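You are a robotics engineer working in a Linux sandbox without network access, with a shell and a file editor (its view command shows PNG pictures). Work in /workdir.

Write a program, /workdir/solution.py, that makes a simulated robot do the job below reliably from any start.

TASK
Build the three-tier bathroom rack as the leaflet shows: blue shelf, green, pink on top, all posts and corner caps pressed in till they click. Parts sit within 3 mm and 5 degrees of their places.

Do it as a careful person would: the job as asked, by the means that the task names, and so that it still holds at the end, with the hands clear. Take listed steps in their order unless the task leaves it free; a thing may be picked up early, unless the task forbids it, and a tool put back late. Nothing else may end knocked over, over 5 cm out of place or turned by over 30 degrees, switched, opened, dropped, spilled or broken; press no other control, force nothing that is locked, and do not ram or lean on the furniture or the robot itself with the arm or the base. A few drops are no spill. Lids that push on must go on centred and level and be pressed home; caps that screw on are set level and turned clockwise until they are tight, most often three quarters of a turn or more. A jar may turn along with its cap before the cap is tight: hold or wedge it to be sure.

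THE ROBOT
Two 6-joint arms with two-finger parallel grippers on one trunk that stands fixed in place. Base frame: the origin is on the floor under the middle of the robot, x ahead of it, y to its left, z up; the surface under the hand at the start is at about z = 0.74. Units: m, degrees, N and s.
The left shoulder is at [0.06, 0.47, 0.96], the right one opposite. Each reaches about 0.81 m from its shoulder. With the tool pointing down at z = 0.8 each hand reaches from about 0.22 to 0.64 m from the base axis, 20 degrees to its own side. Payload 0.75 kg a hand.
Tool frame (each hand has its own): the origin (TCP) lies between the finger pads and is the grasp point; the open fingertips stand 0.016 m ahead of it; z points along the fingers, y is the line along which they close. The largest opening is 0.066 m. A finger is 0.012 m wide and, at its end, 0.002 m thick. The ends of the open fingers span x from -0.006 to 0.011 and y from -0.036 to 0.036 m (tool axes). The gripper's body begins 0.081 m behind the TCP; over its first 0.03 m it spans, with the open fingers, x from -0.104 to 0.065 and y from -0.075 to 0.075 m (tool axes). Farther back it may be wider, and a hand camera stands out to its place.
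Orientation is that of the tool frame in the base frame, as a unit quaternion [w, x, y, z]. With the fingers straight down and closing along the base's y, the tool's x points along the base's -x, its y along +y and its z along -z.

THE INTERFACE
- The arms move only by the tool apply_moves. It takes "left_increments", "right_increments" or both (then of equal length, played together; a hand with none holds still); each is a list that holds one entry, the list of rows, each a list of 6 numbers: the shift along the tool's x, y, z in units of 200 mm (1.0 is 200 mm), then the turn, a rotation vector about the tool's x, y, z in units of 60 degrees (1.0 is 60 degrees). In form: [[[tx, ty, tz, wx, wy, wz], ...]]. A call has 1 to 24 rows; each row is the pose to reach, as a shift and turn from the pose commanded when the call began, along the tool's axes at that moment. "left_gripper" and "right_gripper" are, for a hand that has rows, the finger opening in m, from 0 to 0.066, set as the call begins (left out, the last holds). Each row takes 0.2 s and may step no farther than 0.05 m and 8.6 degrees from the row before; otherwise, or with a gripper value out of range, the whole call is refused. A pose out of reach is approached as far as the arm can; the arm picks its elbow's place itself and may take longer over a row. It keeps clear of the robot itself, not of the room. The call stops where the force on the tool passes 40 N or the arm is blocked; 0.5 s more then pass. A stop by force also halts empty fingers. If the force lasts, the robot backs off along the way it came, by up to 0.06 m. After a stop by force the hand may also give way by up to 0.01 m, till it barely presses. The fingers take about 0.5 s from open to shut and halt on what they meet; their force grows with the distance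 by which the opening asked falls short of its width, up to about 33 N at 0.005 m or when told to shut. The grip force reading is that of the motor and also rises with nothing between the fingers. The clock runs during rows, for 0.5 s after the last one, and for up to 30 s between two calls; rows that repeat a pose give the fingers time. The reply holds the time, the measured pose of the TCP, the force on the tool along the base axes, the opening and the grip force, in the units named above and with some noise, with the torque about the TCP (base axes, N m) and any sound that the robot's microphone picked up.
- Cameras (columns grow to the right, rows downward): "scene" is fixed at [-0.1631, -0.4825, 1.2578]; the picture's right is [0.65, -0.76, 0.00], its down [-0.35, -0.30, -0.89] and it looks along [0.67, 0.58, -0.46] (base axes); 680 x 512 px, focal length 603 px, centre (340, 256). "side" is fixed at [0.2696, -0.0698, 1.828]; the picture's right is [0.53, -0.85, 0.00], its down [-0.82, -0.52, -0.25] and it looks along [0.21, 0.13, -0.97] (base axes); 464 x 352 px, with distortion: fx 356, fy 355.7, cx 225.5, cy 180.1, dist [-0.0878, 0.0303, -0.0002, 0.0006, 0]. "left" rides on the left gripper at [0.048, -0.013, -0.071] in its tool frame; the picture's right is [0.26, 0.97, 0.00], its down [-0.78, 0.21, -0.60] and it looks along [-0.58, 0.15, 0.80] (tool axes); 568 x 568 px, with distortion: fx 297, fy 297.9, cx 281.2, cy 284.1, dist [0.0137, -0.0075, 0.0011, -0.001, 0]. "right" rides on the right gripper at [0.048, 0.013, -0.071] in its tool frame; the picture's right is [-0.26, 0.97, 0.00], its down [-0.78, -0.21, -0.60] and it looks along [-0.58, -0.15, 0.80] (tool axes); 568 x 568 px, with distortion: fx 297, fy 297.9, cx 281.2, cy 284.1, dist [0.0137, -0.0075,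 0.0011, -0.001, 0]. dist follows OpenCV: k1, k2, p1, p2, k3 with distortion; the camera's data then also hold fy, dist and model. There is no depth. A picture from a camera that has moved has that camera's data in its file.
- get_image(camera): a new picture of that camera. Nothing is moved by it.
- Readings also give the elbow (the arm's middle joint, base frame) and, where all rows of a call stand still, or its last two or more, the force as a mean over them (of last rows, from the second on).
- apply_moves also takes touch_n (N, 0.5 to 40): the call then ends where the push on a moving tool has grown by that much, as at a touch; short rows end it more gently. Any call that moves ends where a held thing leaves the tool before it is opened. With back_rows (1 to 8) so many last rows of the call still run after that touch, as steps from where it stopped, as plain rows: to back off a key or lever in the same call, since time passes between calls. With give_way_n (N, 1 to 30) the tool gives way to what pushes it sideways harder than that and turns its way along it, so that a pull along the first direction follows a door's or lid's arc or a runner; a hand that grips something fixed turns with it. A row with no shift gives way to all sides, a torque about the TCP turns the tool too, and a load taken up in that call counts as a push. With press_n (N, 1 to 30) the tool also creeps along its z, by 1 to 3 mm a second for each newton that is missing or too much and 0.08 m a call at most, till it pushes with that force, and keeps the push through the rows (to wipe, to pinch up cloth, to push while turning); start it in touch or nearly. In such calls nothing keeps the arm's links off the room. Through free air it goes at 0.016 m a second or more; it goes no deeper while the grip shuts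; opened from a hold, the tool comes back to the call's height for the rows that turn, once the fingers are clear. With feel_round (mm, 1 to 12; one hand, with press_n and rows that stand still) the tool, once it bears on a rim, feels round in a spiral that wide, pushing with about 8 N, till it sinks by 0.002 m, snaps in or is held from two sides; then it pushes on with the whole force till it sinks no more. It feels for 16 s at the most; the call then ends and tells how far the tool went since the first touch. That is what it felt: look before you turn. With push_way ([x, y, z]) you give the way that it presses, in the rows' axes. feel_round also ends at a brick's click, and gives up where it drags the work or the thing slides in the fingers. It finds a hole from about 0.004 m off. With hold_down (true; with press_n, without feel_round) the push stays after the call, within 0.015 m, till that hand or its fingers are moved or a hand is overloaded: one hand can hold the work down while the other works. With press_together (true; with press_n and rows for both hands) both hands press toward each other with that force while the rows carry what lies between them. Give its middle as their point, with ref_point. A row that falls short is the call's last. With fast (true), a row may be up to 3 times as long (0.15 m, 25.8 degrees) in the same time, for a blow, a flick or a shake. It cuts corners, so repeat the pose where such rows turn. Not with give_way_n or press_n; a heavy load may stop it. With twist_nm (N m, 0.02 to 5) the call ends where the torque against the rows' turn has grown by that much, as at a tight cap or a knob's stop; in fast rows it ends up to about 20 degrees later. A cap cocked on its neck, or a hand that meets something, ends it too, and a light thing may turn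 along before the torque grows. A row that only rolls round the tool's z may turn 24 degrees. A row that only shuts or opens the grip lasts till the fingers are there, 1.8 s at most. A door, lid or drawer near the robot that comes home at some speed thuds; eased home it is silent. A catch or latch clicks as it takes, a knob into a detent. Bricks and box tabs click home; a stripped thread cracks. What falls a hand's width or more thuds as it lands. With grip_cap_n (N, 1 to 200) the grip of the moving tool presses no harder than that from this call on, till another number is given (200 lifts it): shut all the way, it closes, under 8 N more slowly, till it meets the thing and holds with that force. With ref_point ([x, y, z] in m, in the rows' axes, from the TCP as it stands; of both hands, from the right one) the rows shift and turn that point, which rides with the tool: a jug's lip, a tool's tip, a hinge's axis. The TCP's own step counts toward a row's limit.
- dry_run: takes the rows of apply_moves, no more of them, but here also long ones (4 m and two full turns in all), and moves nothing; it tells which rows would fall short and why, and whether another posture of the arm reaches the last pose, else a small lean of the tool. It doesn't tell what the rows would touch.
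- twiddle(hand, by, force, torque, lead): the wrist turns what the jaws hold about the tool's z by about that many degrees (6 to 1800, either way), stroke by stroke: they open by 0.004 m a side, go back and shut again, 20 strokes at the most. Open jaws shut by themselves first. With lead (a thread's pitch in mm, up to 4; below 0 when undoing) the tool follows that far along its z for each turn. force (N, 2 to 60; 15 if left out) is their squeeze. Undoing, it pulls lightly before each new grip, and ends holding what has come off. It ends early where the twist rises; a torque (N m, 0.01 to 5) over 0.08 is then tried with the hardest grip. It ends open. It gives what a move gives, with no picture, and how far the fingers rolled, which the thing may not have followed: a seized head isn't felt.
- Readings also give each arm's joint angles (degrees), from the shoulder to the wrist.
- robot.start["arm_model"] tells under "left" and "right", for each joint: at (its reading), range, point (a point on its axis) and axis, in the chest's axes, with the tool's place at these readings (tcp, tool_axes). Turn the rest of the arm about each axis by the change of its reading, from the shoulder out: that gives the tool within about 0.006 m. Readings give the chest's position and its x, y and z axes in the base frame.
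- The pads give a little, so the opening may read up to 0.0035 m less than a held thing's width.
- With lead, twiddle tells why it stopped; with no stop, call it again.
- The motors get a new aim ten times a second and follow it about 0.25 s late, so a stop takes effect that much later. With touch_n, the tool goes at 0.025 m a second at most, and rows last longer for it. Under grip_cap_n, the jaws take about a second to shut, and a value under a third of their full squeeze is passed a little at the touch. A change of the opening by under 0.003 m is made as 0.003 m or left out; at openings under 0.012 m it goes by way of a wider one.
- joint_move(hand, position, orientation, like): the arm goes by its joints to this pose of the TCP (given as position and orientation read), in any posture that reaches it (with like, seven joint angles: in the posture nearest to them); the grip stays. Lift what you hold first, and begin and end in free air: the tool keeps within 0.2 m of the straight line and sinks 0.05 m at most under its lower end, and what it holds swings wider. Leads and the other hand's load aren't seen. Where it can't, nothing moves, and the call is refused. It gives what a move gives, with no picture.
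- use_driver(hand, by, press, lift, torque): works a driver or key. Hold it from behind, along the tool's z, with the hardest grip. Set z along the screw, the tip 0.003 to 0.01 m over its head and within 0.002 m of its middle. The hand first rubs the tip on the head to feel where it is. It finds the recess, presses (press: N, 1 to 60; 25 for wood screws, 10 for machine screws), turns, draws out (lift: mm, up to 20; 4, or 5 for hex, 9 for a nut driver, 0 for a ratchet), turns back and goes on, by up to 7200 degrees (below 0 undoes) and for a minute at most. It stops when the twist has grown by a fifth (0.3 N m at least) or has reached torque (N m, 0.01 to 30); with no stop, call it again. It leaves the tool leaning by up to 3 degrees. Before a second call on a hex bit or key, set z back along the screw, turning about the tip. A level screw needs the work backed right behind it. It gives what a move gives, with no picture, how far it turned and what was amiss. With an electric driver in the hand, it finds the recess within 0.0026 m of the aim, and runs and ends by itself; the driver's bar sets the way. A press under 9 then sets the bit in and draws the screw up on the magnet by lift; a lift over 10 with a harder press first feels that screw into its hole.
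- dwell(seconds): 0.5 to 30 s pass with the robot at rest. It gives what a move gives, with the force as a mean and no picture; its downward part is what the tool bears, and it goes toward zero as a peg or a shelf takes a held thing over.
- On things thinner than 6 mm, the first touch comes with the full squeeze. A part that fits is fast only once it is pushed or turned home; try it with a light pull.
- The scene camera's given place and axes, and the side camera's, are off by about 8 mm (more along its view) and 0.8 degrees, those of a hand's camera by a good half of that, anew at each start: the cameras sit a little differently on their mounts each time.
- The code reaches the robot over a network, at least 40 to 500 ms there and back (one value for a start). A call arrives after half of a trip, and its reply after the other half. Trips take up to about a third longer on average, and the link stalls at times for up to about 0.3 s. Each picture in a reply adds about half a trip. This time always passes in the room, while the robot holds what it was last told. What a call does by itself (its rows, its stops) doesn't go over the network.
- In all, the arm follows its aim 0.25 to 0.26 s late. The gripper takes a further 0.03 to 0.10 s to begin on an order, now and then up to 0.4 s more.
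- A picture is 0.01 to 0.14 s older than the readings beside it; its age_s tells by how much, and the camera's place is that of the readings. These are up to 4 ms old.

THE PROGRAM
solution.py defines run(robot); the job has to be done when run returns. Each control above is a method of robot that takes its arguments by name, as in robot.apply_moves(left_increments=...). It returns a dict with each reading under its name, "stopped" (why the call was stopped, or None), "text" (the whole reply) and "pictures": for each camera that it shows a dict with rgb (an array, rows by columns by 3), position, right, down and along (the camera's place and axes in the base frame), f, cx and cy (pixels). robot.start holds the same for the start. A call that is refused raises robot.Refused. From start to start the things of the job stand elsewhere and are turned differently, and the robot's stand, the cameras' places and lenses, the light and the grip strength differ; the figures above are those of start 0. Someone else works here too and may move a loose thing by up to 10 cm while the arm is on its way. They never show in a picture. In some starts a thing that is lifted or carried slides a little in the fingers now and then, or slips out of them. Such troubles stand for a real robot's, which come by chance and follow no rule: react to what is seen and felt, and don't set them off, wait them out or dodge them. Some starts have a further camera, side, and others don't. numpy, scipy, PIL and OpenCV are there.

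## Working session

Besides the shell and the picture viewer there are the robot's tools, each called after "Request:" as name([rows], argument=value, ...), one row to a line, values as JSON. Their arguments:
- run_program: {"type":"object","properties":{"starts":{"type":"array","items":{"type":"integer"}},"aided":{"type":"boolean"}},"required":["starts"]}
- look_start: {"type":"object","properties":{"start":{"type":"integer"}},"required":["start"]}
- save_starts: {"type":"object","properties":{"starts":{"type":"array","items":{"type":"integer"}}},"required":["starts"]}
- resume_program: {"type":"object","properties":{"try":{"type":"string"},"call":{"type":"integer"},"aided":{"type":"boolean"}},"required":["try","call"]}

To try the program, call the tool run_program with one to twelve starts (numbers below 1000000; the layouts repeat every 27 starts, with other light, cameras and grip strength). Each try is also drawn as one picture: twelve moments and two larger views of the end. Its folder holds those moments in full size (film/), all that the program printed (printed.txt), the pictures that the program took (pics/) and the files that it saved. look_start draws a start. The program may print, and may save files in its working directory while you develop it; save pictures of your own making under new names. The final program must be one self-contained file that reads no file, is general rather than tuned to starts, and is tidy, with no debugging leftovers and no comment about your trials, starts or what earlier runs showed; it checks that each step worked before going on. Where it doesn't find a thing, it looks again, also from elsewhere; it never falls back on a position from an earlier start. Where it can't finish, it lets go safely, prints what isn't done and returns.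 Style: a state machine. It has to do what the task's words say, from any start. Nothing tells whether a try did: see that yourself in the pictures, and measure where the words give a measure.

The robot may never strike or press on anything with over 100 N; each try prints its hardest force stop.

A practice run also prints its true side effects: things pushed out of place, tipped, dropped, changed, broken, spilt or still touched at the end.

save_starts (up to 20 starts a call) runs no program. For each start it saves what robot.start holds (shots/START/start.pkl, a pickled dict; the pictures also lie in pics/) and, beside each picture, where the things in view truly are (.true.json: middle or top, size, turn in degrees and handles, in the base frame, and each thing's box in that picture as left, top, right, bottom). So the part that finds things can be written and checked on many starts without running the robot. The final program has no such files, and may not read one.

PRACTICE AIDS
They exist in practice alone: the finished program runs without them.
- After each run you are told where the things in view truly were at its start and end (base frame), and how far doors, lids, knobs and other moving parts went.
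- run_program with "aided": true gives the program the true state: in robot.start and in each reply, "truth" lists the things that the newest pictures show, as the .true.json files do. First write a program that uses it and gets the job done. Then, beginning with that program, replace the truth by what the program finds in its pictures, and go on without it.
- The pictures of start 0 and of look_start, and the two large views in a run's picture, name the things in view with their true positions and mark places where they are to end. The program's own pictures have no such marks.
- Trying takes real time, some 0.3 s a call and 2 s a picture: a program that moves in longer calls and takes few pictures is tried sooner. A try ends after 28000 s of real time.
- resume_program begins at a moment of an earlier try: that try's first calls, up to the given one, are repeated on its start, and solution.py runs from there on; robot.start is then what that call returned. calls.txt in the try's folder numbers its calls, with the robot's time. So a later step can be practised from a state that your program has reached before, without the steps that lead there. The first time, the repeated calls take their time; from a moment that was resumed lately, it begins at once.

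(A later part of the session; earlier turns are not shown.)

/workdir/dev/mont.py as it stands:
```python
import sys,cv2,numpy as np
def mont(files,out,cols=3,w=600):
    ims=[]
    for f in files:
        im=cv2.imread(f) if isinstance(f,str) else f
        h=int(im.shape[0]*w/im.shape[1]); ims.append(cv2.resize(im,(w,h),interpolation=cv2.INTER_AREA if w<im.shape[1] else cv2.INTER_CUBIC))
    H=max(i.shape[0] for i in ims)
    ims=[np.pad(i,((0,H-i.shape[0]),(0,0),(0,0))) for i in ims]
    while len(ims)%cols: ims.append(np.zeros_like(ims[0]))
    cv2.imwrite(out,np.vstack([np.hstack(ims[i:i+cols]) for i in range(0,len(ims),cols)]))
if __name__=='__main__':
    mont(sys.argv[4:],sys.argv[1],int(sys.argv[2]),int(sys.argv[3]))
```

```bash
cd /workdir && cat src/85_plans.py src/90_job.py; cat dev/lib.py dev/exp.py; cat solution.py
```

```text
# ---------------------------------------------------------------- planning

EASY, FAIR = 3.2, 4.4       # grips that cost more than this are avoided, and more than that not tried


def flat_gap(T, half, cloud):
    """How far a cloud keeps off a rectangle, seen from above."""
    P = carry(inverse(T), cloud[:, :3])[:, :2]
    return (np.linalg.norm(np.maximum(np.abs(P) - half, 0), axis=1) - cloud[:, 3]).min(initial=1)


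def rack_cloud(site, tiers=len(COLOURS)):
    """The rack with so many shelves, and the pins in them."""
    shelves = [shifted(site, tier * TIER * Z) for tier in range(tiers)]
    return np.vstack([shelf_cloud(T) for T in shelves] + [
        pin_cloud(kind, T @ pose(None, hole)) for kind, T in zip(TIER_PINS, shelves) for hole in HOLES])


def reach(arm, points):
    """How far out from the shoulder these points lie."""
    return np.linalg.norm((points - arm.chain.shoulder)[..., :2], axis=-1)


class Planner:
    """Chooses where to build, which part to take next, and how to get at awkward caps."""

    def __init__(self, hands):
        self.hands, self.scene = hands, hands.scene
        self.left, self.right = hands.left, hands.right
        self.random = np.random.default_rng(0)
        self.site = None

    # The place for the rack

    def site_cost(self, site, fixtures, others):
        """A rough cost of building here, or None."""
        radii = reach(self.left, carry(site, HOLES))
        edge = carry(site, HOLES)[:, 0].min() - self.scene.front
        if radii.max() > 0.55 or radii.min() < 0.21 or edge < 0.022:
            return None
        cost = np.exp((radii - 0.545) / 0.02).sum() + np.exp((0.22 - radii) / 0.02).sum() + np.exp((0.02 - edge) / 0.015)
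        for cloud, least in ((fixtures, 0.02), (others, 0.008)):
            room = flat_gap(site, SHELF_HALF, cloud)
            if room < least:
                return None
            cost += 2 * np.exp((least - room) / 0.02)
        cost += sum(1.5 * np.exp(min(0.025 - self.pin_gap(site, pin), 0) / 0.03) for pin in self.scene.pins)
        return cost + 2 * norm(site[:3, 3] - self.scene.shelves['blue'][:3, 3])

    @staticmethod
    def pin_gap(site, pin):
        return flat_gap(site, SHELF_HALF, pin_cloud(pin.kind, pin.pose))

    def in_the_way(self, site):
        return [pin for pin in self.scene.pins if self.pin_gap(site, pin) < 0.02]

    def can_build(self, site):
        """Whether the left hand reaches every corner there, and can bring the other shelves."""
        hands, scene = self.hands, self.scene
        for tier, hole in product(range(len(COLOURS)), HOLES):
            shelf = shifted(site, tier * TIER * Z)
            if hands.pose_over(shelf @ pose(None, hole), READY_GRASP, shelf[:3, 3], scene.fixtures()) is None:
                return False
        for tier in (1, 2):
            around = scene.fixtures() + [rack_cloud(site, tier)] + [
                shelf_cloud(scene.shelves[colour]) for colour in COLOURS[tier + 1:]]
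            place = shifted(site, tier * TIER * Z)
            if hands.shelf_grip(scene.shelves[COLOURS[tier]], place, around, scene.fixtures()) is None:
                return False
        return True

    def choose_site(self):
        """Settle where the rack is to stand. True if the blue shelf is there already."""
        scene, here = self.scene, self.scene.shelves['blue']
        fixtures = np.vstack(scene.fixtures())
        others = np.vstack([shelf_cloud(scene.shelves[colour]) for colour in COLOURS[1:]])
        if reach(self.left, carry(here, HOLES)).max() < 0.55 and self.can_build(here):
            self.site = here
            return True
        sites = [flat_pose(x, y, here[2, 3], yaw * DEG) for x, y, yaw in product(
            np.arange(scene.front + 0.085, 0.56, 0.015), np.arange(0, scene.wall - 0.1, 0.015), range(0, 180, 10))]
        costs = [(self.site_cost(site, fixtures, others), site) for site in sites]
        for cost, site in sorted((option for option in costs if option[0] is not None), key=lambda o: o[0])[:150:3]:
            blocking = self.in_the_way(site)
            beside = scene.obstacles('blue', *blocking)
            if self.can_build(site) and self.hands.shelf_grip(here, site, beside, beside) is not None and all(
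                    self.best_way(pin, self.any_ways(pin))[0] < FAIR for pin in blocking):
                print('   site', round(cost, 2), site[:2, 3], heading(site[:3, 0]) / DEG, len(blocking))
                self.site = site
                return False
        raise Trouble('there is no place to build the rack')

    # Getting hold of pins

    def direct_ways(self, pin):
        """The arms and grips from which a pin can be passed on and fitted, with a cost for each."""
        if pin.kind is CAP:
            return [(self.right, PEG_GRIPS, 0), (self.left, HEAD_GRIPS, 0.5)]
        if pin.upright:
            return [(self.right, STAND_GRIPS, 0), (self.left, READY_GRIPS, -0.5), (self.left, STAND_GRIPS, 1.5)]
        return [(self.right, LYING_POST_GRIPS, 0), (self.left, LYING_POST_GRIPS, 0.5)]

    def any_ways(self, pin):
        if pin.kind is POST:
            return self.direct_ways(pin)
        return [(arm, ROUGH_GRIPS, 0) for arm in (self.right, self.left)]

    def best_way(self, pin, ways, obstacles=None):
        """Cost, pin, arm and grips of the best of these ways."""
        obstacles = self.scene.obstacles(pin) if obstacles is None else obstacles
        return min(((best_grip(arm, obstacles, pin.pose, grips)[0] + extra, pin, arm, grips)
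                    for arm, grips, extra in ways), key=lambda way: way[0])

    def cost_at_the_end(self, pin, ways):
        """What taking a cap will cost once the whole rack stands."""
        return self.best_way(pin, ways, self.scene.fixtures() + [rack_cloud(self.site)])[0]

    def next_pin(self, kind, ways):
        """The pin of this kind that is easiest to take, with the arm and grips; or None."""
        options = [self.best_way(pin, ways(pin)) for pin in self.scene.loose(kind)]
        cost, *way = min(options, key=lambda way: way[0], default=(np.inf,))
        return way if cost < np.inf else None

    def pin_to_move(self):
        """A pin that is in the rack's way or will be hard to get at, and can be moved now; or None."""
        blocking = [] if self.site is self.scene.shelves['blue'] else self.in_the_way(self.site)
        for pin in blocking + self.scene.loose(CAP):
            if pin in blocking or self.cost_at_the_end(pin, self.direct_ways(pin)) > EASY:
                cost, *way = self.best_way(pin, self.any_ways(pin))
                if cost < FAIR:
                    return way
        return None

    def resting_place(self, arm):
        """A free place for the held pin, from which it can best be taken again."""
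        scene, load = self.scene, arm.load
        around = scene.obstacles() + [rack_cloud(self.site, 1)]
        cloud, space, options = np.vstack(around), Space(arm, scene.obstacles(), arm.opening + 0.012), []
        for _ in range(6000):
            x, y, yaw = self.random.uniform((scene.front + 0.045, scene.border + 0.08, -np.pi), (0.68, scene.wall, np.pi))
            pin = Pin(load.what, pose(about_z(yaw) @ load.rest[:3, :3], (x, y, 0)))
            pin.pose[2, 3] = TABLE - np.vstack(pin.pieces)[:, 2].min()
            tool = pin.pose @ inverse(load.grasp)
            way = [arm.solve(T) for T in (tool, shifted(tool, 0.03 * Z), backed(tool, 0.045))]
            if any(q is None for q in way):
                continue
            room = flat_gap(pose(None, pin.middle), 0, cloud) - (pin.kind.top + PEG) / 2
            if room > 0.015 and min(space.clearance(q, 0.02) for q in way) > 0:
                far = min(reach(self.right, pin.middle), reach(self.left, pin.middle) + 0.06)
                options.append((strain(arm, way[0]) + 2 * np.exp(-room / 0.025) + np.exp((far - 0.62) / 0.04), pin))
        options = [(cost + min(self.cost_at_the_end(pin, self.direct_ways(pin)), 6), pin)
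                   for cost, pin in sorted(options, key=lambda option: option[0])[:16]]
        if not options:
            raise Trouble(f'there is no place to put the {load.what.name} down')
        print('   rest', [(round(c, 1), p.pose[:2, 3]) for c, p in sorted(options, key=lambda option: option[0])[:2]])
        return min(options, key=lambda option: option[0])[1].pose

    # Caps that lie too far out

    def stroke(self, cap, arms):
        """The arm, and the tool's first and last pose, for wiping a cap nearer with a held post; or None."""
        def farness(point):
            return min(reach(self.right, point), reach(self.left, point) + 0.03 + 0.1 * (self.scene.tiers - 1))

        obstacles, options = self.scene.obstacles(cap), []
        cloud = np.vstack(obstacles)
        for arm in arms:
            load = arm.load or Load(POST, READY_GRASP)
            space, tip = Space(arm, obstacles, 2 * POST.radius, load), carry(load.grasp, -PEG * Z)
            for _ in range(2500):
                swerve, tilt, roll = self.random.uniform((-45, 55, -160), (45, 70, 160)) * DEG
                azimuth, length = arm.azimuth(cap.middle) + swerve, self.random.uniform(0.04, 0.11)
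                way = level(azimuth + self.random.choice((-1, 1)) * np.pi / 2)
                goal, axes = cap.middle + length * way, aimed(azimuth, tilt, roll)
                first = pose(axes, cap.middle + 0.016 * level(azimuth) - 0.034 * way - axes @ tip)
                last = shifted(first, (length + 0.017) * way)
                path = [arm.solve(shifted(T, lift * Z)) for T in (first, last) for lift in (0, 0.04)]
                if farness(goal) > farness(cap.middle) - 0.025 or any(q is None for q in path):
                    continue
                rooms = [flat_gap(pose(None, point), 0, cloud) for point in beads(cap.middle, goal, 0.02)[1:]]
                if min(rooms) > 0.018 and np.ptp(path, axis=0).max() < 50 * DEG and min(
                        space.clearance(q, 0.02) for q in path + [(path[0] + path[2]) / 2]) > 3 * MM:
                    cost = 20 * max(farness(goal), 0.62) + 2 * np.exp(-rooms[-1] / 0.03) + strain(arm, path[0])
                    options.append((cost + (arm.load is None) + (70 * DEG - tilt) * 2, arm, first, last))
        return min(options, key=lambda option: option[0])[1:] if options else None

    def cap_to_rake(self):
        """A cap that no hand will be able to take, and the arm that can wipe it nearer now; or None."""
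        for cap in self.scene.loose(CAP):
            if self.cost_at_the_end(cap, self.direct_ways(cap)[:1] + self.any_ways(cap)) > FAIR and self.best_way(
                    cap, self.any_ways(cap))[0] > FAIR:
                stroke = self.stroke(cap, (self.left, self.right))
                if stroke is not None:
                    return cap, stroke[0]
        return None


# ------------------------------------------------------- the state machine

MOST_STEPS = 400
MOST_SETBACKS = 14
MOST_DETOURS = 14       # caps moved or raked


class Job:
    """Each state does one step and returns the next state."""

    def __init__(self, robot):
        self.hands = Hands(robot)
        self.scene, self.left, self.right = self.hands.scene, self.hands.left, self.hands.right
        self.eyes, self.planner = Eyes(self.hands), Planner(self.hands)
        self.setbacks = self.detours = 0

    def run(self):
        state = self.calibrate
        for _ in range(MOST_STEPS):
            try:
                STATE(self, state)
                state = state()
            except Trouble as trouble:
                print(f'{state.__name__}: {trouble}')
                self.setbacks += 1
                state = self.recover
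            if state is None:
                return
            if self.setbacks > MOST_SETBACKS:
                break
        self.give_up()

    @property
    def tier(self):
        """The tier that is getting its pins."""
        return self.scene.tiers - 1

    def corners_not_in(self, done):
        return [corner for corner in range(len(HOLES)) if (self.tier, corner) not in done]

    # Finding out

    def calibrate(self):
        self.hands.park(self.right)
        self.eyes.find_shelves()
        self.eyes.calibrate()
        return self.survey

    def survey(self):
        self.eyes.survey()
        return self.choose_site

    def choose_site(self):
        if self.scene.tiers == 1 and not self.planner.choose_site():
            return self.clear_site
        return self.decide

    def decide(self):
        self.planner.site = self.scene.shelves['blue']
        if self.hands.holder is not None:
            return self.pass_pin
        if self.corners_not_in(self.scene.clicked) != self.corners_not_in(self.scene.seated):
            return self.press_pin
        if self.move_pin():
            return self.decide
        if self.corners_not_in(self.scene.seated):
            return self.fetch_pin
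        return self.add_shelf if self.scene.tiers < len(COLOURS) else self.inspect

    # Making room

    def move_pin(self, way=None):
        """Put one awkward pin in a better place. False if there is none to move."""
        way = way or (self.detours < MOST_DETOURS and self.planner.pin_to_move())
        if way:
            pin, arm, grips = way
            self.detours += 1
            self.hands.pick_pin(arm, pin, grips)
            self.eyes.find_again(self.hands.set_pin_down(arm, self.planner.resting_place(arm)))
        return bool(way)

    def clear_site(self):
        if self.left.load is not None:
            self.hands.hand_over(self.left)
        if not self.planner.in_the_way(self.planner.site):
            return self.place_base
        if self.right.load is not None:
            self.hands.set_pin_down(self.right, self.planner.resting_place(self.right))
            return self.survey
        if not self.move_pin():
            raise Trouble('the place for the rack cannot be cleared')
        return self.clear_site

    def place_base(self):
        self.hands.pick_shelf('blue', self.planner.site)
        self.hands.set_shelf_down(self.planner.site)
        return self.decide

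    def rake(self, cap, arm):
        self.detours += 1
        if arm.load is None:
            self.hands.hand_over(self.hands.holder)
        stroke = self.planner.stroke(cap, [arm])
        if stroke is not None:
            self.hands.wipe(cap, *stroke)
            self.eyes.find_again(cap)

    # Building

    def fetch_pin(self):
        kind = TIER_PINS[self.tier]
        way = self.planner.next_pin(kind, self.planner.direct_ways)
        if way is not None:
            pin, arm, grips = way
            self.hands.pick_pin(arm, pin, grips)
            return self.pass_pin
        way = self.planner.next_pin(kind, self.planner.any_ways)
        if way is None:
            raise Trouble(f'no {kind.name} is within reach')
        self.move_pin(way)
        return self.decide

    def pass_pin(self):
        holder = self.hands.holder
        stranded = holder.load.what is POST and holder.load.in_line and self.detours < MOST_DETOURS and (
            self.planner.cap_to_rake())
        if stranded:
            self.rake(*stranded)
        elif holder is self.left and holder.load.in_line:
            return self.seat_pin
        else:
            self.hands.hand_over(holder)
        return self.pass_pin

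    def seat_pin(self):
        self.hands.seat_pin(self.tier, self.corners_not_in(self.scene.seated)[0])
        return self.decide

    def press_pin(self):
        _, corner = min(self.scene.seated - self.scene.clicked)
        self.hands.press_home(self.tier, corner)
        return self.decide

    def add_shelf(self):
        self.hands.pick_shelf(COLOURS[self.scene.tiers], self.scene.tier_pose(self.scene.tiers))
        self.hands.seat_shelf()
        return self.decide

    def inspect(self):
        self.eyes.inspect()
        for arm in (self.left, self.right):
            self.hands.park(arm)
        print('The rack is built.')

    # When something is amiss

    def recover(self):
        for arm in (self.left, self.right):
            self.hands.get_clear(arm)
        holder = self.hands.holder
        if holder is not None and holder.load.what in COLOURS:
            self.hands.set_shelf_down(holder.load.rest)
        elif holder is not None and holder.load.rough:
            self.hands.set_pin_down(holder, self.planner.resting_place(holder))
        return self.survey if self.right.calibrated else self.calibrate

    def give_up(self):
        for arm, step in product((self.left, self.right), (self.hands.get_clear, self.put_away, self.hands.park)):
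            try:
                step(arm)
            except Trouble as trouble:
                print(f'give_up: {trouble}')
        scene = self.scene
        print(f'Not finished: {scene.tiers} of {len(COLOURS)} shelves are in place, and {len(scene.clicked)} '
              f'of {len(HOLES) * len(TIER_PINS)} posts and caps are pressed in.')

    def put_away(self, arm):
        if arm.load is not None and arm.load.what in COLOURS:
            self.hands.set_shelf_down(arm.load.rest)
        elif arm.load is not None:
            self.hands.set_pin_down(arm, self.planner.resting_place(arm))


def run(robot):
    Job(robot).run()
import glob,pickle,time,sys,os
def load(g,upto='99'):
    src=''.join(open(f).read() for f in sorted(glob.glob('/workdir/src/*.py')) if os.path.basename(f)[:2]<=upto)
    open('/tmp/_all_%d.py'%os.getuid(),'w').write(src)
    exec(compile(src,'/tmp/_all_%d.py'%os.getuid(),'exec'),g)
load(globals())
np.set_printoptions(precision=2,suppress=True,linewidth=220)
def canvas(shot,s=1): return cv2.resize((255*np.clip(shot.rgb[...,::-1]/220,0,1)**.75).astype(np.uint8),None,fx=s,fy=s,interpolation=cv2.INTER_CUBIC)
def dots(im,uv,s=1,col=(0,255,255),r=3):
    for u in uv:
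        if np.abs(u).max()<2000: cv2.circle(im,tuple(np.rint(((u+.5)*s-.5)*4).astype(int)),r,col,-1,cv2.LINE_AA,2)
    return im
def outline_free(im,shot,s=1):
    c,_=cv2.findContours(cv2.resize(shot.free.astype(np.uint8),None,fx=s,fy=s),cv2.RETR_LIST,cv2.CHAIN_APPROX_NONE);cv2.drawContours(im,c,-1,(0,0,255),1);return im
class Fake:
    def __init__(s,start): s.start=start
def replay_shot(arm,pic,opening=.066):
    arm.q=arm.chain.backward(camera_pose(pic)@inverse(arm.given_mount));arm.opening=opening;return Shot(arm,pic)
from mont import mont

def load_shots(f): return [load_debug(d)[0] for d in pickle.load(open(f,'rb'))]
def load_debug(f):
    d=f if isinstance(f,dict) else pickle.load(open(f,'rb'));s=Shot.__new__(Shot)
    s.rgb=np.float32(d['rgb']);s.eye=d['eye'];s.tool=d['tool'];s.focal=d['focal'];s.centre=d['centre'];s.dist=d['dist'];s.opening=d['opening']
    s.free=np.unpackbits(d['free'])[:s.rgb.shape[0]*s.rgb.shape[1]].reshape(s.rgb.shape[:2])>0
    class A:calibrated=True;mount=inverse(d['tool'])@d['eye'];side=d['side']
    s.arm=A;return s,d
from lib import *
import lib
LOG=[]
class Spy:
    """logs every call"""
    def __init__(s,robot): s.n0=0;s.r=robot;s.start=robot.start;s.Refused=robot.Refused;LOG.append(robot.start);s.n=0;s.truth=robot.start.get('truth');s.quiet=False
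    def __getattr__(s,k):
        f=getattr(s.r,k)
        def g(**a):
            r=f(**a);s.n+=1;LOG.append(r)
            if r.get('truth'):s.truth=r['truth']
            if k!='get_image' and 'time_s' in r:
                h='right' if 'right_increments' in a or a.get('hand')=='right' else 'left'
                extra=[l for l in r['text'].split('\n') if not l.startswith(('right_','left_','chest','time_s','left joints','right joints'))]
                if extra or not s.quiet: print('   #',s.n,h[0],'t',r['time_s'],'rows',len(a.get(h+'_increments',[[]])[0]),'p',np.array(r[h+'_position'])*1000,'F',r[h+'_contact_force'],'w',r[h+'_grip_width'],r[h+'_grip_force'],{x:y for x,y in a.items() if 'incr' not in x} or '',extra or '')
            return r
        return g
def save(): pickle.dump(LOG,open('log.pkl','wb'))
def pr(T): return f'{T[:3,3]*1000} z{T[:3,2].round(3)} yaw {heading(T[:3,0])/DEG:.2f}'
def travel(arm,q,obst):
    r=Space(arm,obst,load=arm.load).route(q)
    if r is None: print('NO ROUTE');r=[q]
    arm.swing(*r)
def calibrate(A,shelves,n=12):
    cal=Calibration(list(A.values()));rng=np.random.default_rng(1)
    for h,arm in A.items():
        other=A['left' if h=='right' else 'right']
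        other.swing(other.solve(pose(aimed(0),other.chain.shoulder+[.3,0,.14])))
        obst=[arm_cloud(other,other.q),balls(lattice([.7,-.3,.75],[.7,.5,1.05],.03),.01),balls(lattice([.3,-.4,.84],[.7,.7,.84],.04),.01)]
        for k in range(n):
            for i in range(3000):
                c=COLOURS[k%3] if h=='left' else 'blue';d=rng.uniform(.14,.28 if h=='left' else .4);p=shelves[c][:3,3]
                R=aimed(arm.azimuth(p)+rng.uniform(-50,50)*DEG,rng.uniform(-25,50)*DEG,rng.uniform(-130,130)*DEG)
                q=arm.solve(pose(R,p-R@[-.12*d,0,d]))
                if q is not None and Space(arm,obst).clearance(q)>.05:break
            travel(arm,q,obst);s=arm.look()
            for c in COLOURS:
                f=find_shelf(s,c,TABLE+SHELF_HEIGHT[c])
                if f:cal.add(s,c,f);shelves[c]=f.pose
            if k>=3:cal.solve()
        arm.calibrated=True
        print(h,cal.solve(),len(cal.views),arm.errors/np.r_[[DEG]*12,[MM]*3,[DEG]*3,[MM]*3])
    for p,v in zip(cal.places,cal.views): shelves[v[4]]=flat_pose(p[0],p[1],TABLE+SHELF_HEIGHT[v[4]],p[2])
    return cal
def setup(robot,name):
    f=f'/workdir/v/cal_{name}.pkl';A={h:Arm(robot,h) for h in('left','right')}
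    tr=robot.start['truth'];shelves={c:flat_pose(*t['centre'][:2],TABLE+SHELF_HEIGHT[c],t['yaw']*DEG) for c in COLOURS for t in tr if t['name']==c+' shelf'}
    if os.path.exists(f):
        E,shelves=pickle.load(open(f,'rb'))
        for h in A:A[h].errors=E[h];A[h].calibrated=True
    else:
        robot.quiet=True;calibrate(A,shelves);robot.quiet=False;pickle.dump(({h:A[h].errors for h in A},shelves),open(f,'wb'))
    return A['left'],A['right'],shelves
def snap(shot,name,*uvs):
    im=canvas(shot,2)
    for uv,c in zip(uvs,((0,255,255),(0,0,255),(255,0,255))):dots(im,uv,2,c)
    cv2.imwrite(name+'.jpg',im)
def snap_pin(shot,name,kind,T):
    P,_=silhouette(shot,inverse(shot.eye)@T,kind.pieces,3);snap(shot,name,shot.pixels(carry(T,P)))

CNT=[0]
def DEBUG(tag,shot,what,found,expected):
    CNT[0]+=1;g=gap(found.pose,expected)/np.repeat([MM,DEG],3);R=shot.tool[:3,:3]
    print(f'  [{CNT[0]}] {tag} {getattr(what,"name",what)} share {found.share:.2f} hits {found.hits:.0f} moved(tool) {R.T@g[:3]} {R.T@g[3:]} in tool {(inverse(shot.tool)@found.pose)[:3,3]/MM}')
    def uv(T):
        if isinstance(what,str):return shot.pixels(carry(T,SHELF_EDGES[0]))
        return shot.pixels(carry(T,silhouette(shot,inverse(shot.eye)@T,what.pieces,3)[0]))
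    im=canvas(shot,2);dots(im,uv(expected),2,(0,0,255),2);dots(im,uv(found.pose),2,(0,255,255),3);outline_free(im,shot,2)
    cv2.putText(im,f'{CNT[0]} {tag}',(10,40),0,1.2,(255,255,255),2);cv2.imwrite(f'd{CNT[0]:03d}_{tag}.jpg',im,[1,85])
    pickle.dump(dict(tag=tag,rgb=np.float16(shot.rgb),eye=shot.eye,tool=shot.tool,focal=shot.focal,centre=shot.centre,dist=shot.dist,free=np.packbits(shot.free),what=getattr(what,'name',what),found=found.pose,expected=expected,side=shot.arm.side,opening=shot.opening),open(f'd{CNT[0]:03d}.pkl','wb'))
lib.DEBUG=DEBUG
def truth_scene(robot,shelves,tr=None):
    from lay import truth
    sc=Scene();sc.shelves=shelves
    for t in tr or robot.start["truth"]:
        c=np.array(t['centre']);n=t['name'];yaw=t['yaw']*DEG
        if n=='post stand':sc.stand=flat_pose(*c[:2],STAND_TOP,yaw)
        elif n=='rack post':sc.pins.append(Pin(POST,pose(None,[*c[:2],STAND_TOP])))
        elif n=='corner cap':sc.pins.append(Pin(CAP,pose(frame_along(-level(yaw),-Z),c+level(yaw)*.002)))
    sc.keep_out=[balls(lattice([.72,-.3,.75],[.72,.5,1.05],.03),.01)]
    return sc

import io
class _P(pickle.Pickler):
    def persistent_id(s,o):
        if isinstance(o,Spy):return 'robot'
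        if o is POST:return 'POST'
        if o is CAP:return 'CAP'
def checkpoint(robot,obj):
    _P(open(f'ck_{robot.n+getattr(robot,"n0",0)}.pkl','wb')).dump(obj);print('checkpoint',robot.n+getattr(robot,"n0",0))
def restore(robot,run,call):
    class U(pickle.Unpickler):
        def persistent_load(s,k):return {'robot':robot,'POST':POST,'CAP':CAP}[k]
    robot.n0=call
    return U(open(glob.glob(f'/workdir/runs/{run}*/ck_{call}.pkl')[0],'rb')).load()
def retruth(robot,H):
    robot.get_image(camera='scene');t=truth_scene(robot,{},robot.truth)
    for c in H.scene.shelves:
        for x in robot.truth:
            if x['name']==c+' shelf' and x['centre'][2]<.78:H.scene.shelves[c]=flat_pose(*x['centre'][:2],TABLE+SHELF_HEIGHT[c],x['yaw']*DEG)
def retry(robot,H,f,n=3):
    for k in range(n):
        try:return f()
        except Trouble as e:
            print('TROUBLE',e);a=H.left
            if 'left the tool' in str(e):
                if a.load.what in COLOURS:H.scene.shelves[a.load.what]=np.eye(4)
                a.load=None;a.grip(.03)
            a.slide(shifted(a.pose,.05*Z));retruth(robot,H)
    raise Trouble('gave up')
def dump_shots(shots,name):
    pickle.dump([dict(rgb=np.float16(s.rgb),eye=s.eye,tool=s.tool,focal=s.focal,centre=s.centre,dist=s.dist,free=np.packbits(s.free),side=s.arm.side,opening=s.opening,q=s.q) for s in shots],open(name,'wb'))
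import sys;sys.path.insert(0,'/workdir/dev')
from exp import *
def run(robot):
    robot=Spy(robot);robot.quiet=True
    H=Hands(robot);E=Eyes(H);sc=H.scene
    H.park(H.right)
    E.find_shelves();print('shelves',robot.n)
    E.calibrate();print('cal',robot.n,LOG[-2].get('time_s'))
    H.park(H.right)
    try:ok=E.survey()
    finally:
        dump_shots(E.last,'sweep.pkl');dump_shots(E.first_shots,'cal.pkl')
        pickle.dump((robot.start['truth'],[r.get('truth') for r in LOG]),open('truth.pkl','wb'))
    print('survey',ok,len(E.last),robot.n,LOG[-2].get('time_s'),'front',sc.front,'wall',sc.wall,'border',sc.border,'leaflet',sc.leaflet[:,0].min())
    pickle.dump(({a.side:a.errors for a in (H.left,H.right)},sc.shelves),open('errors.pkl','wb'))
    d=dict(sc.__dict__);d['pins']=[(p.kind.name,p.pose) for p in sc.pins];pickle.dump(d,open('scene.pkl','wb'))
```

View /workdir/start0/pics/000_scene.png

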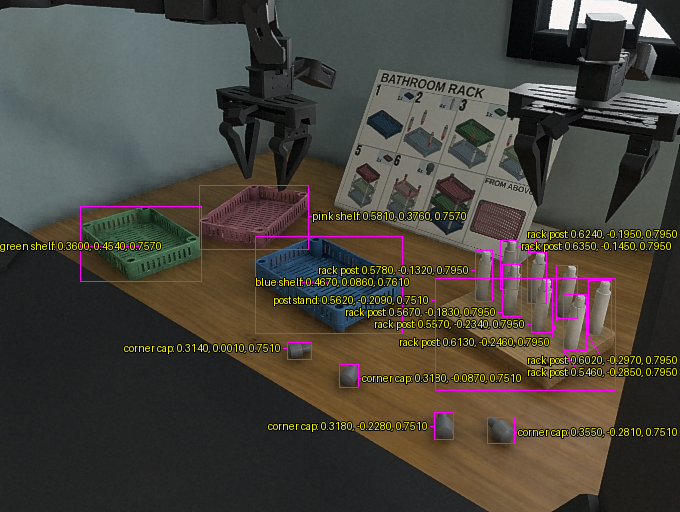

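```bash
cd /workdir && cat dev/t_grips.py dev/lay.py dev/mont.py; ls runs v shots/0; cat runs/025_start5/printed.txt | head -60
```

```text
from lib import *
from lay import truth
def scene(s):
    sh={};pins=[];stand=None
    for t in truth(s):
        c=np.array(t['centre']);n=t['name'];yaw=t['yaw']*DEG
        if 'shelf' in n:k=n.split()[0];sh[k]=flat_pose(*c[:2],TABLE+SHELF_HEIGHT[k],yaw)
        elif n=='post stand':stand=flat_pose(*c[:2],STAND_TOP,yaw)
        elif n=='rack post':pins.append((POST,pose(None,[*c[:2],STAND_TOP])))
        elif n=='corner cap':pins.append((CAP,pose(frame_along(-level(yaw),-Z),c+level(yaw)*.002)))
    return sh,stand,pins
def arms(s):
    st=pickle.load(open(f'/workdir/shots/{s}/start.pkl','rb'));A=[Arm(Fake(st),h) for h in('left','right')]
    for a in A:a.calibrated=True
    return A
def desc(T,g):
    R=(T@inverse(g.grasp))[:3,:3];return f'tilt {angle_between(R[:,2],-Z)/DEG:.0f} spin {np.arcsin(abs(R[2,1]))/DEG:.0f}'
if __name__=='__main__':
  for s in range(27):
    sh,stand,pins=scene(s);L,R=arms(s);t0=time.time()
    base=[stand_cloud(stand)]+[shelf_cloud(T) for c,T in sh.items() if c!='blue']
    out=[]
    for k,T in pins:
        if k is CAP:
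            ob=base+[pin_cloud(a,b) for a,b in pins if b is not T and a is CAP]
            r=[('Rpeg',best_grip(R,ob,T,PEG_GRIPS))]
            if r[0][1][0]>2.5:
                r+=[('Lhead',best_grip(L,ob,T,HEAD_GRIPS)),('Rrough',best_grip(R,ob,T,ROUGH_GRIPS)),('Lrough',best_grip(L,ob,T,ROUGH_GRIPS))]
                out.append(f'  cap {T[:2,3]} '+'; '.join(f'{n} {c:.1f} {desc(T,g)} w{g.width*1000:.0f}' for n,(c,g) in r if g))
    print(s,round(time.time()-t0,1),'\n'.join(out));continue
    left=[T for k,T in pins if k is POST];seq=[]
    while left:
        opts=[]
        for T in left:
            ob=base+[pin_cloud(POST,b) for b in left if b is not T]
            for a in(L,R):
                c,g=best_grip(a,ob,T,top_grips(POST,(0,9,18,27,36,45)))
                if g:opts.append((c+(a is R)*1.5,a.side[0],T,g))
        if not opts:seq.append(f'FAIL{len(left)}');break
        c,h,T,g=min(opts,key=lambda o:o[0]);left=[b for b in left if b is not T];seq.append(f'{h}{desc(T,g).split()[1]}({c:.1f})')
    print(s,' '.join(seq),round(time.time()-t0,1));print('\n'.join(out)) if out else 0
    for c,T in sh.items():
        cst,g=best_grip(L,[stand_cloud(stand)]+[shelf_cloud(b) for b in sh.values() if b is not T]+[pin_cloud(a,b) for a,b in pins],T,wall_grips())
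        if cst>1.2:print('  ',c,round(cst,1),g and (desc(T,g),g.grasp[:3,3]*1000))
import json,glob,numpy as np,cv2
def truth(s):
    d={}
    for f in glob.glob(f'/workdir/shots/{s}/pics/*.true.json'):
        j=json.load(open(f));j=j if isinstance(j,list) else j.get('things',j)
        for t in j: d[(t['name'],tuple(t['centre']))]=t
    return list(d.values())
S=330
def px(p): return (int((0.85-p[1])*S),int((0.85-p[0])*S))
def rect(c,sx,sy,yaw):
    a=np.radians(yaw);u=np.array([np.cos(a),np.sin(a)]);v=np.array([-u[1],u[0]])
    return np.array([px(np.array(c[:2])+i*u*sx/2+j*v*sy/2) for i,j in((1,1),(1,-1),(-1,-1),(-1,1))])
def plot(s):
    im=np.full((int(.65*S),int(1.3*S),3),235,np.uint8)
    for sh in(.47,-.47):
        for r in(.52,.59):cv2.circle(im,px((.06,sh)),int(r*S),(170,170,170),1)
    cv2.line(im,px((.26,1)),px((.26,-1)),(0,0,0),1)
    for t in sorted(truth(s),key=lambda t:t['name']):
        n=t['name'];c=t['centre']
        col={'blue shelf':(200,100,0),'green shelf':(0,160,0),'pink shelf':(160,90,220),'post stand':(90,170,210)}.get(n)
        if col:cv2.fillPoly(im,[rect(c,*t['size'][:2],t['yaw'])],col)
        elif n=='rack post':cv2.circle(im,px(c),3,(0,0,0),-1)
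        elif n=='corner cap':cv2.circle(im,px(c),4,(0,0,255),-1)
    cv2.putText(im,str(s),(3,15),0,.5,(0,0,0));return im
if __name__=='__main__':
    import sys;sys.path.insert(0,'dev');from mont import mont
    mont([plot(s) for s in range(27)],'v/a.png',4,int(1.3*S))
import sys,cv2,numpy as np
def mont(files,out,cols=3,w=600):
    ims=[]
    for f in files:
        im=cv2.imread(f) if isinstance(f,str) else f
        h=int(im.shape[0]*w/im.shape[1]); ims.append(cv2.resize(im,(w,h),interpolation=cv2.INTER_AREA if w<im.shape[1] else cv2.INTER_CUBIC))
    H=max(i.shape[0] for i in ims)
    ims=[np.pad(i,((0,H-i.shape[0]),(0,0),(0,0))) for i in ims]
    while len(ims)%cols: ims.append(np.zeros_like(ims[0]))
    cv2.imwrite(out,np.vstack([np.hstack(ims[i:i+cols]) for i in range(0,len(ims),cols)]))
if __name__=='__main__':
    mont(sys.argv[4:],sys.argv[1],int(sys.argv[2]),int(sys.argv[3]))
runs:
003_start1
004_start0
005_start0
006_start26
007_start26
008_start4
009_start4
010_start4
011_start4
012_start4
012_start5
013_start4
014_start4
015_start4
016_start4
017_start4
018_start4
019_start4
020_start4
021_start4
022_start4
023_start4
024_start0
024_start15
024_start18
024_start24
024_start6
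024_start8
025_start12
025_start15
025_start24
025_start5

shots/0:
pics
start.pkl

v:
a.png
b.png
c.png
cal_4.pkl
data.pkl
err26.pkl
err26b.pkl
hyst.png
m.png
rooms.pkl
shelves 5
left 11 0.42867022632319296 [  0.04  -0.59   0.51  -1.77  -0.81  -3.39   0.     0.51  -0.11   0.14  -0.37  -0.   -12.53   0.95  13.     0.25   0.31  -0.06  -0.     0.     0.27]
right 11 0.4193997603843975 [-0.29  0.04 -0.25  1.87 -0.6   2.35  0.   -0.18 -0.45  0.02 -0.33 -0.    6.33  0.56 -4.69 -0.34 -0.08  0.09 -0.01 -1.38 -0.06]
sd [[0.15 0.24 0.22 0.03 0.08 0.49 0.02 0.29 0.51 0.6  0.6  0.02 0.27 0.41 0.59 0.05 0.04 0.49 1.5  1.16 0.83]
 [0.14 0.25 0.25 0.03 0.06 0.49 0.02 0.25 0.57 0.55 0.57 0.02 0.33 0.54 0.75 0.04 0.04 0.49 1.5  1.16 0.93]]
cal 70 170.8
    stand score 0.83543676
    standing 0.95 0.96 4
    standing 0.95 0.95 3
    standing 0.0 0.0 4
    standing 0.89 0.96 4
    standing 0.89 0.96 4
    standing 0.0 0.0 4
    standing 0.83 0.96 4
    standing 0.82 0.96 4
    standing 0.0 0.0 4
    standing 0.86 0.96 4
    standing 0.85 0.97 4
    standing 0.0 0.0 4
    lying cap [ 0.55 -0.25  0.75] 0.81 0.96 3
    lying cap [0.4  0.04 0.75] 0.81 0.9 3
    lying cap [ 0.59 -0.11  0.75] 0.81 0.93 3
    lying cap [0.29 0.07 0.75] 0.81 0.89 3
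    lying cap [ 0.55 -0.52  0.75] 0.61 0.51 1
    lying cap [ 0.58 -0.45  0.75] 0.46 0.36 2
    lying cap [ 0.59 -0.54  0.75] 0.46 0.57 1
survey True 16 106 244.4 front 0.2500000000000001 wall 0.7900000000000011 border -0.3753117345467494 leaflet 0.7360000000000005
```

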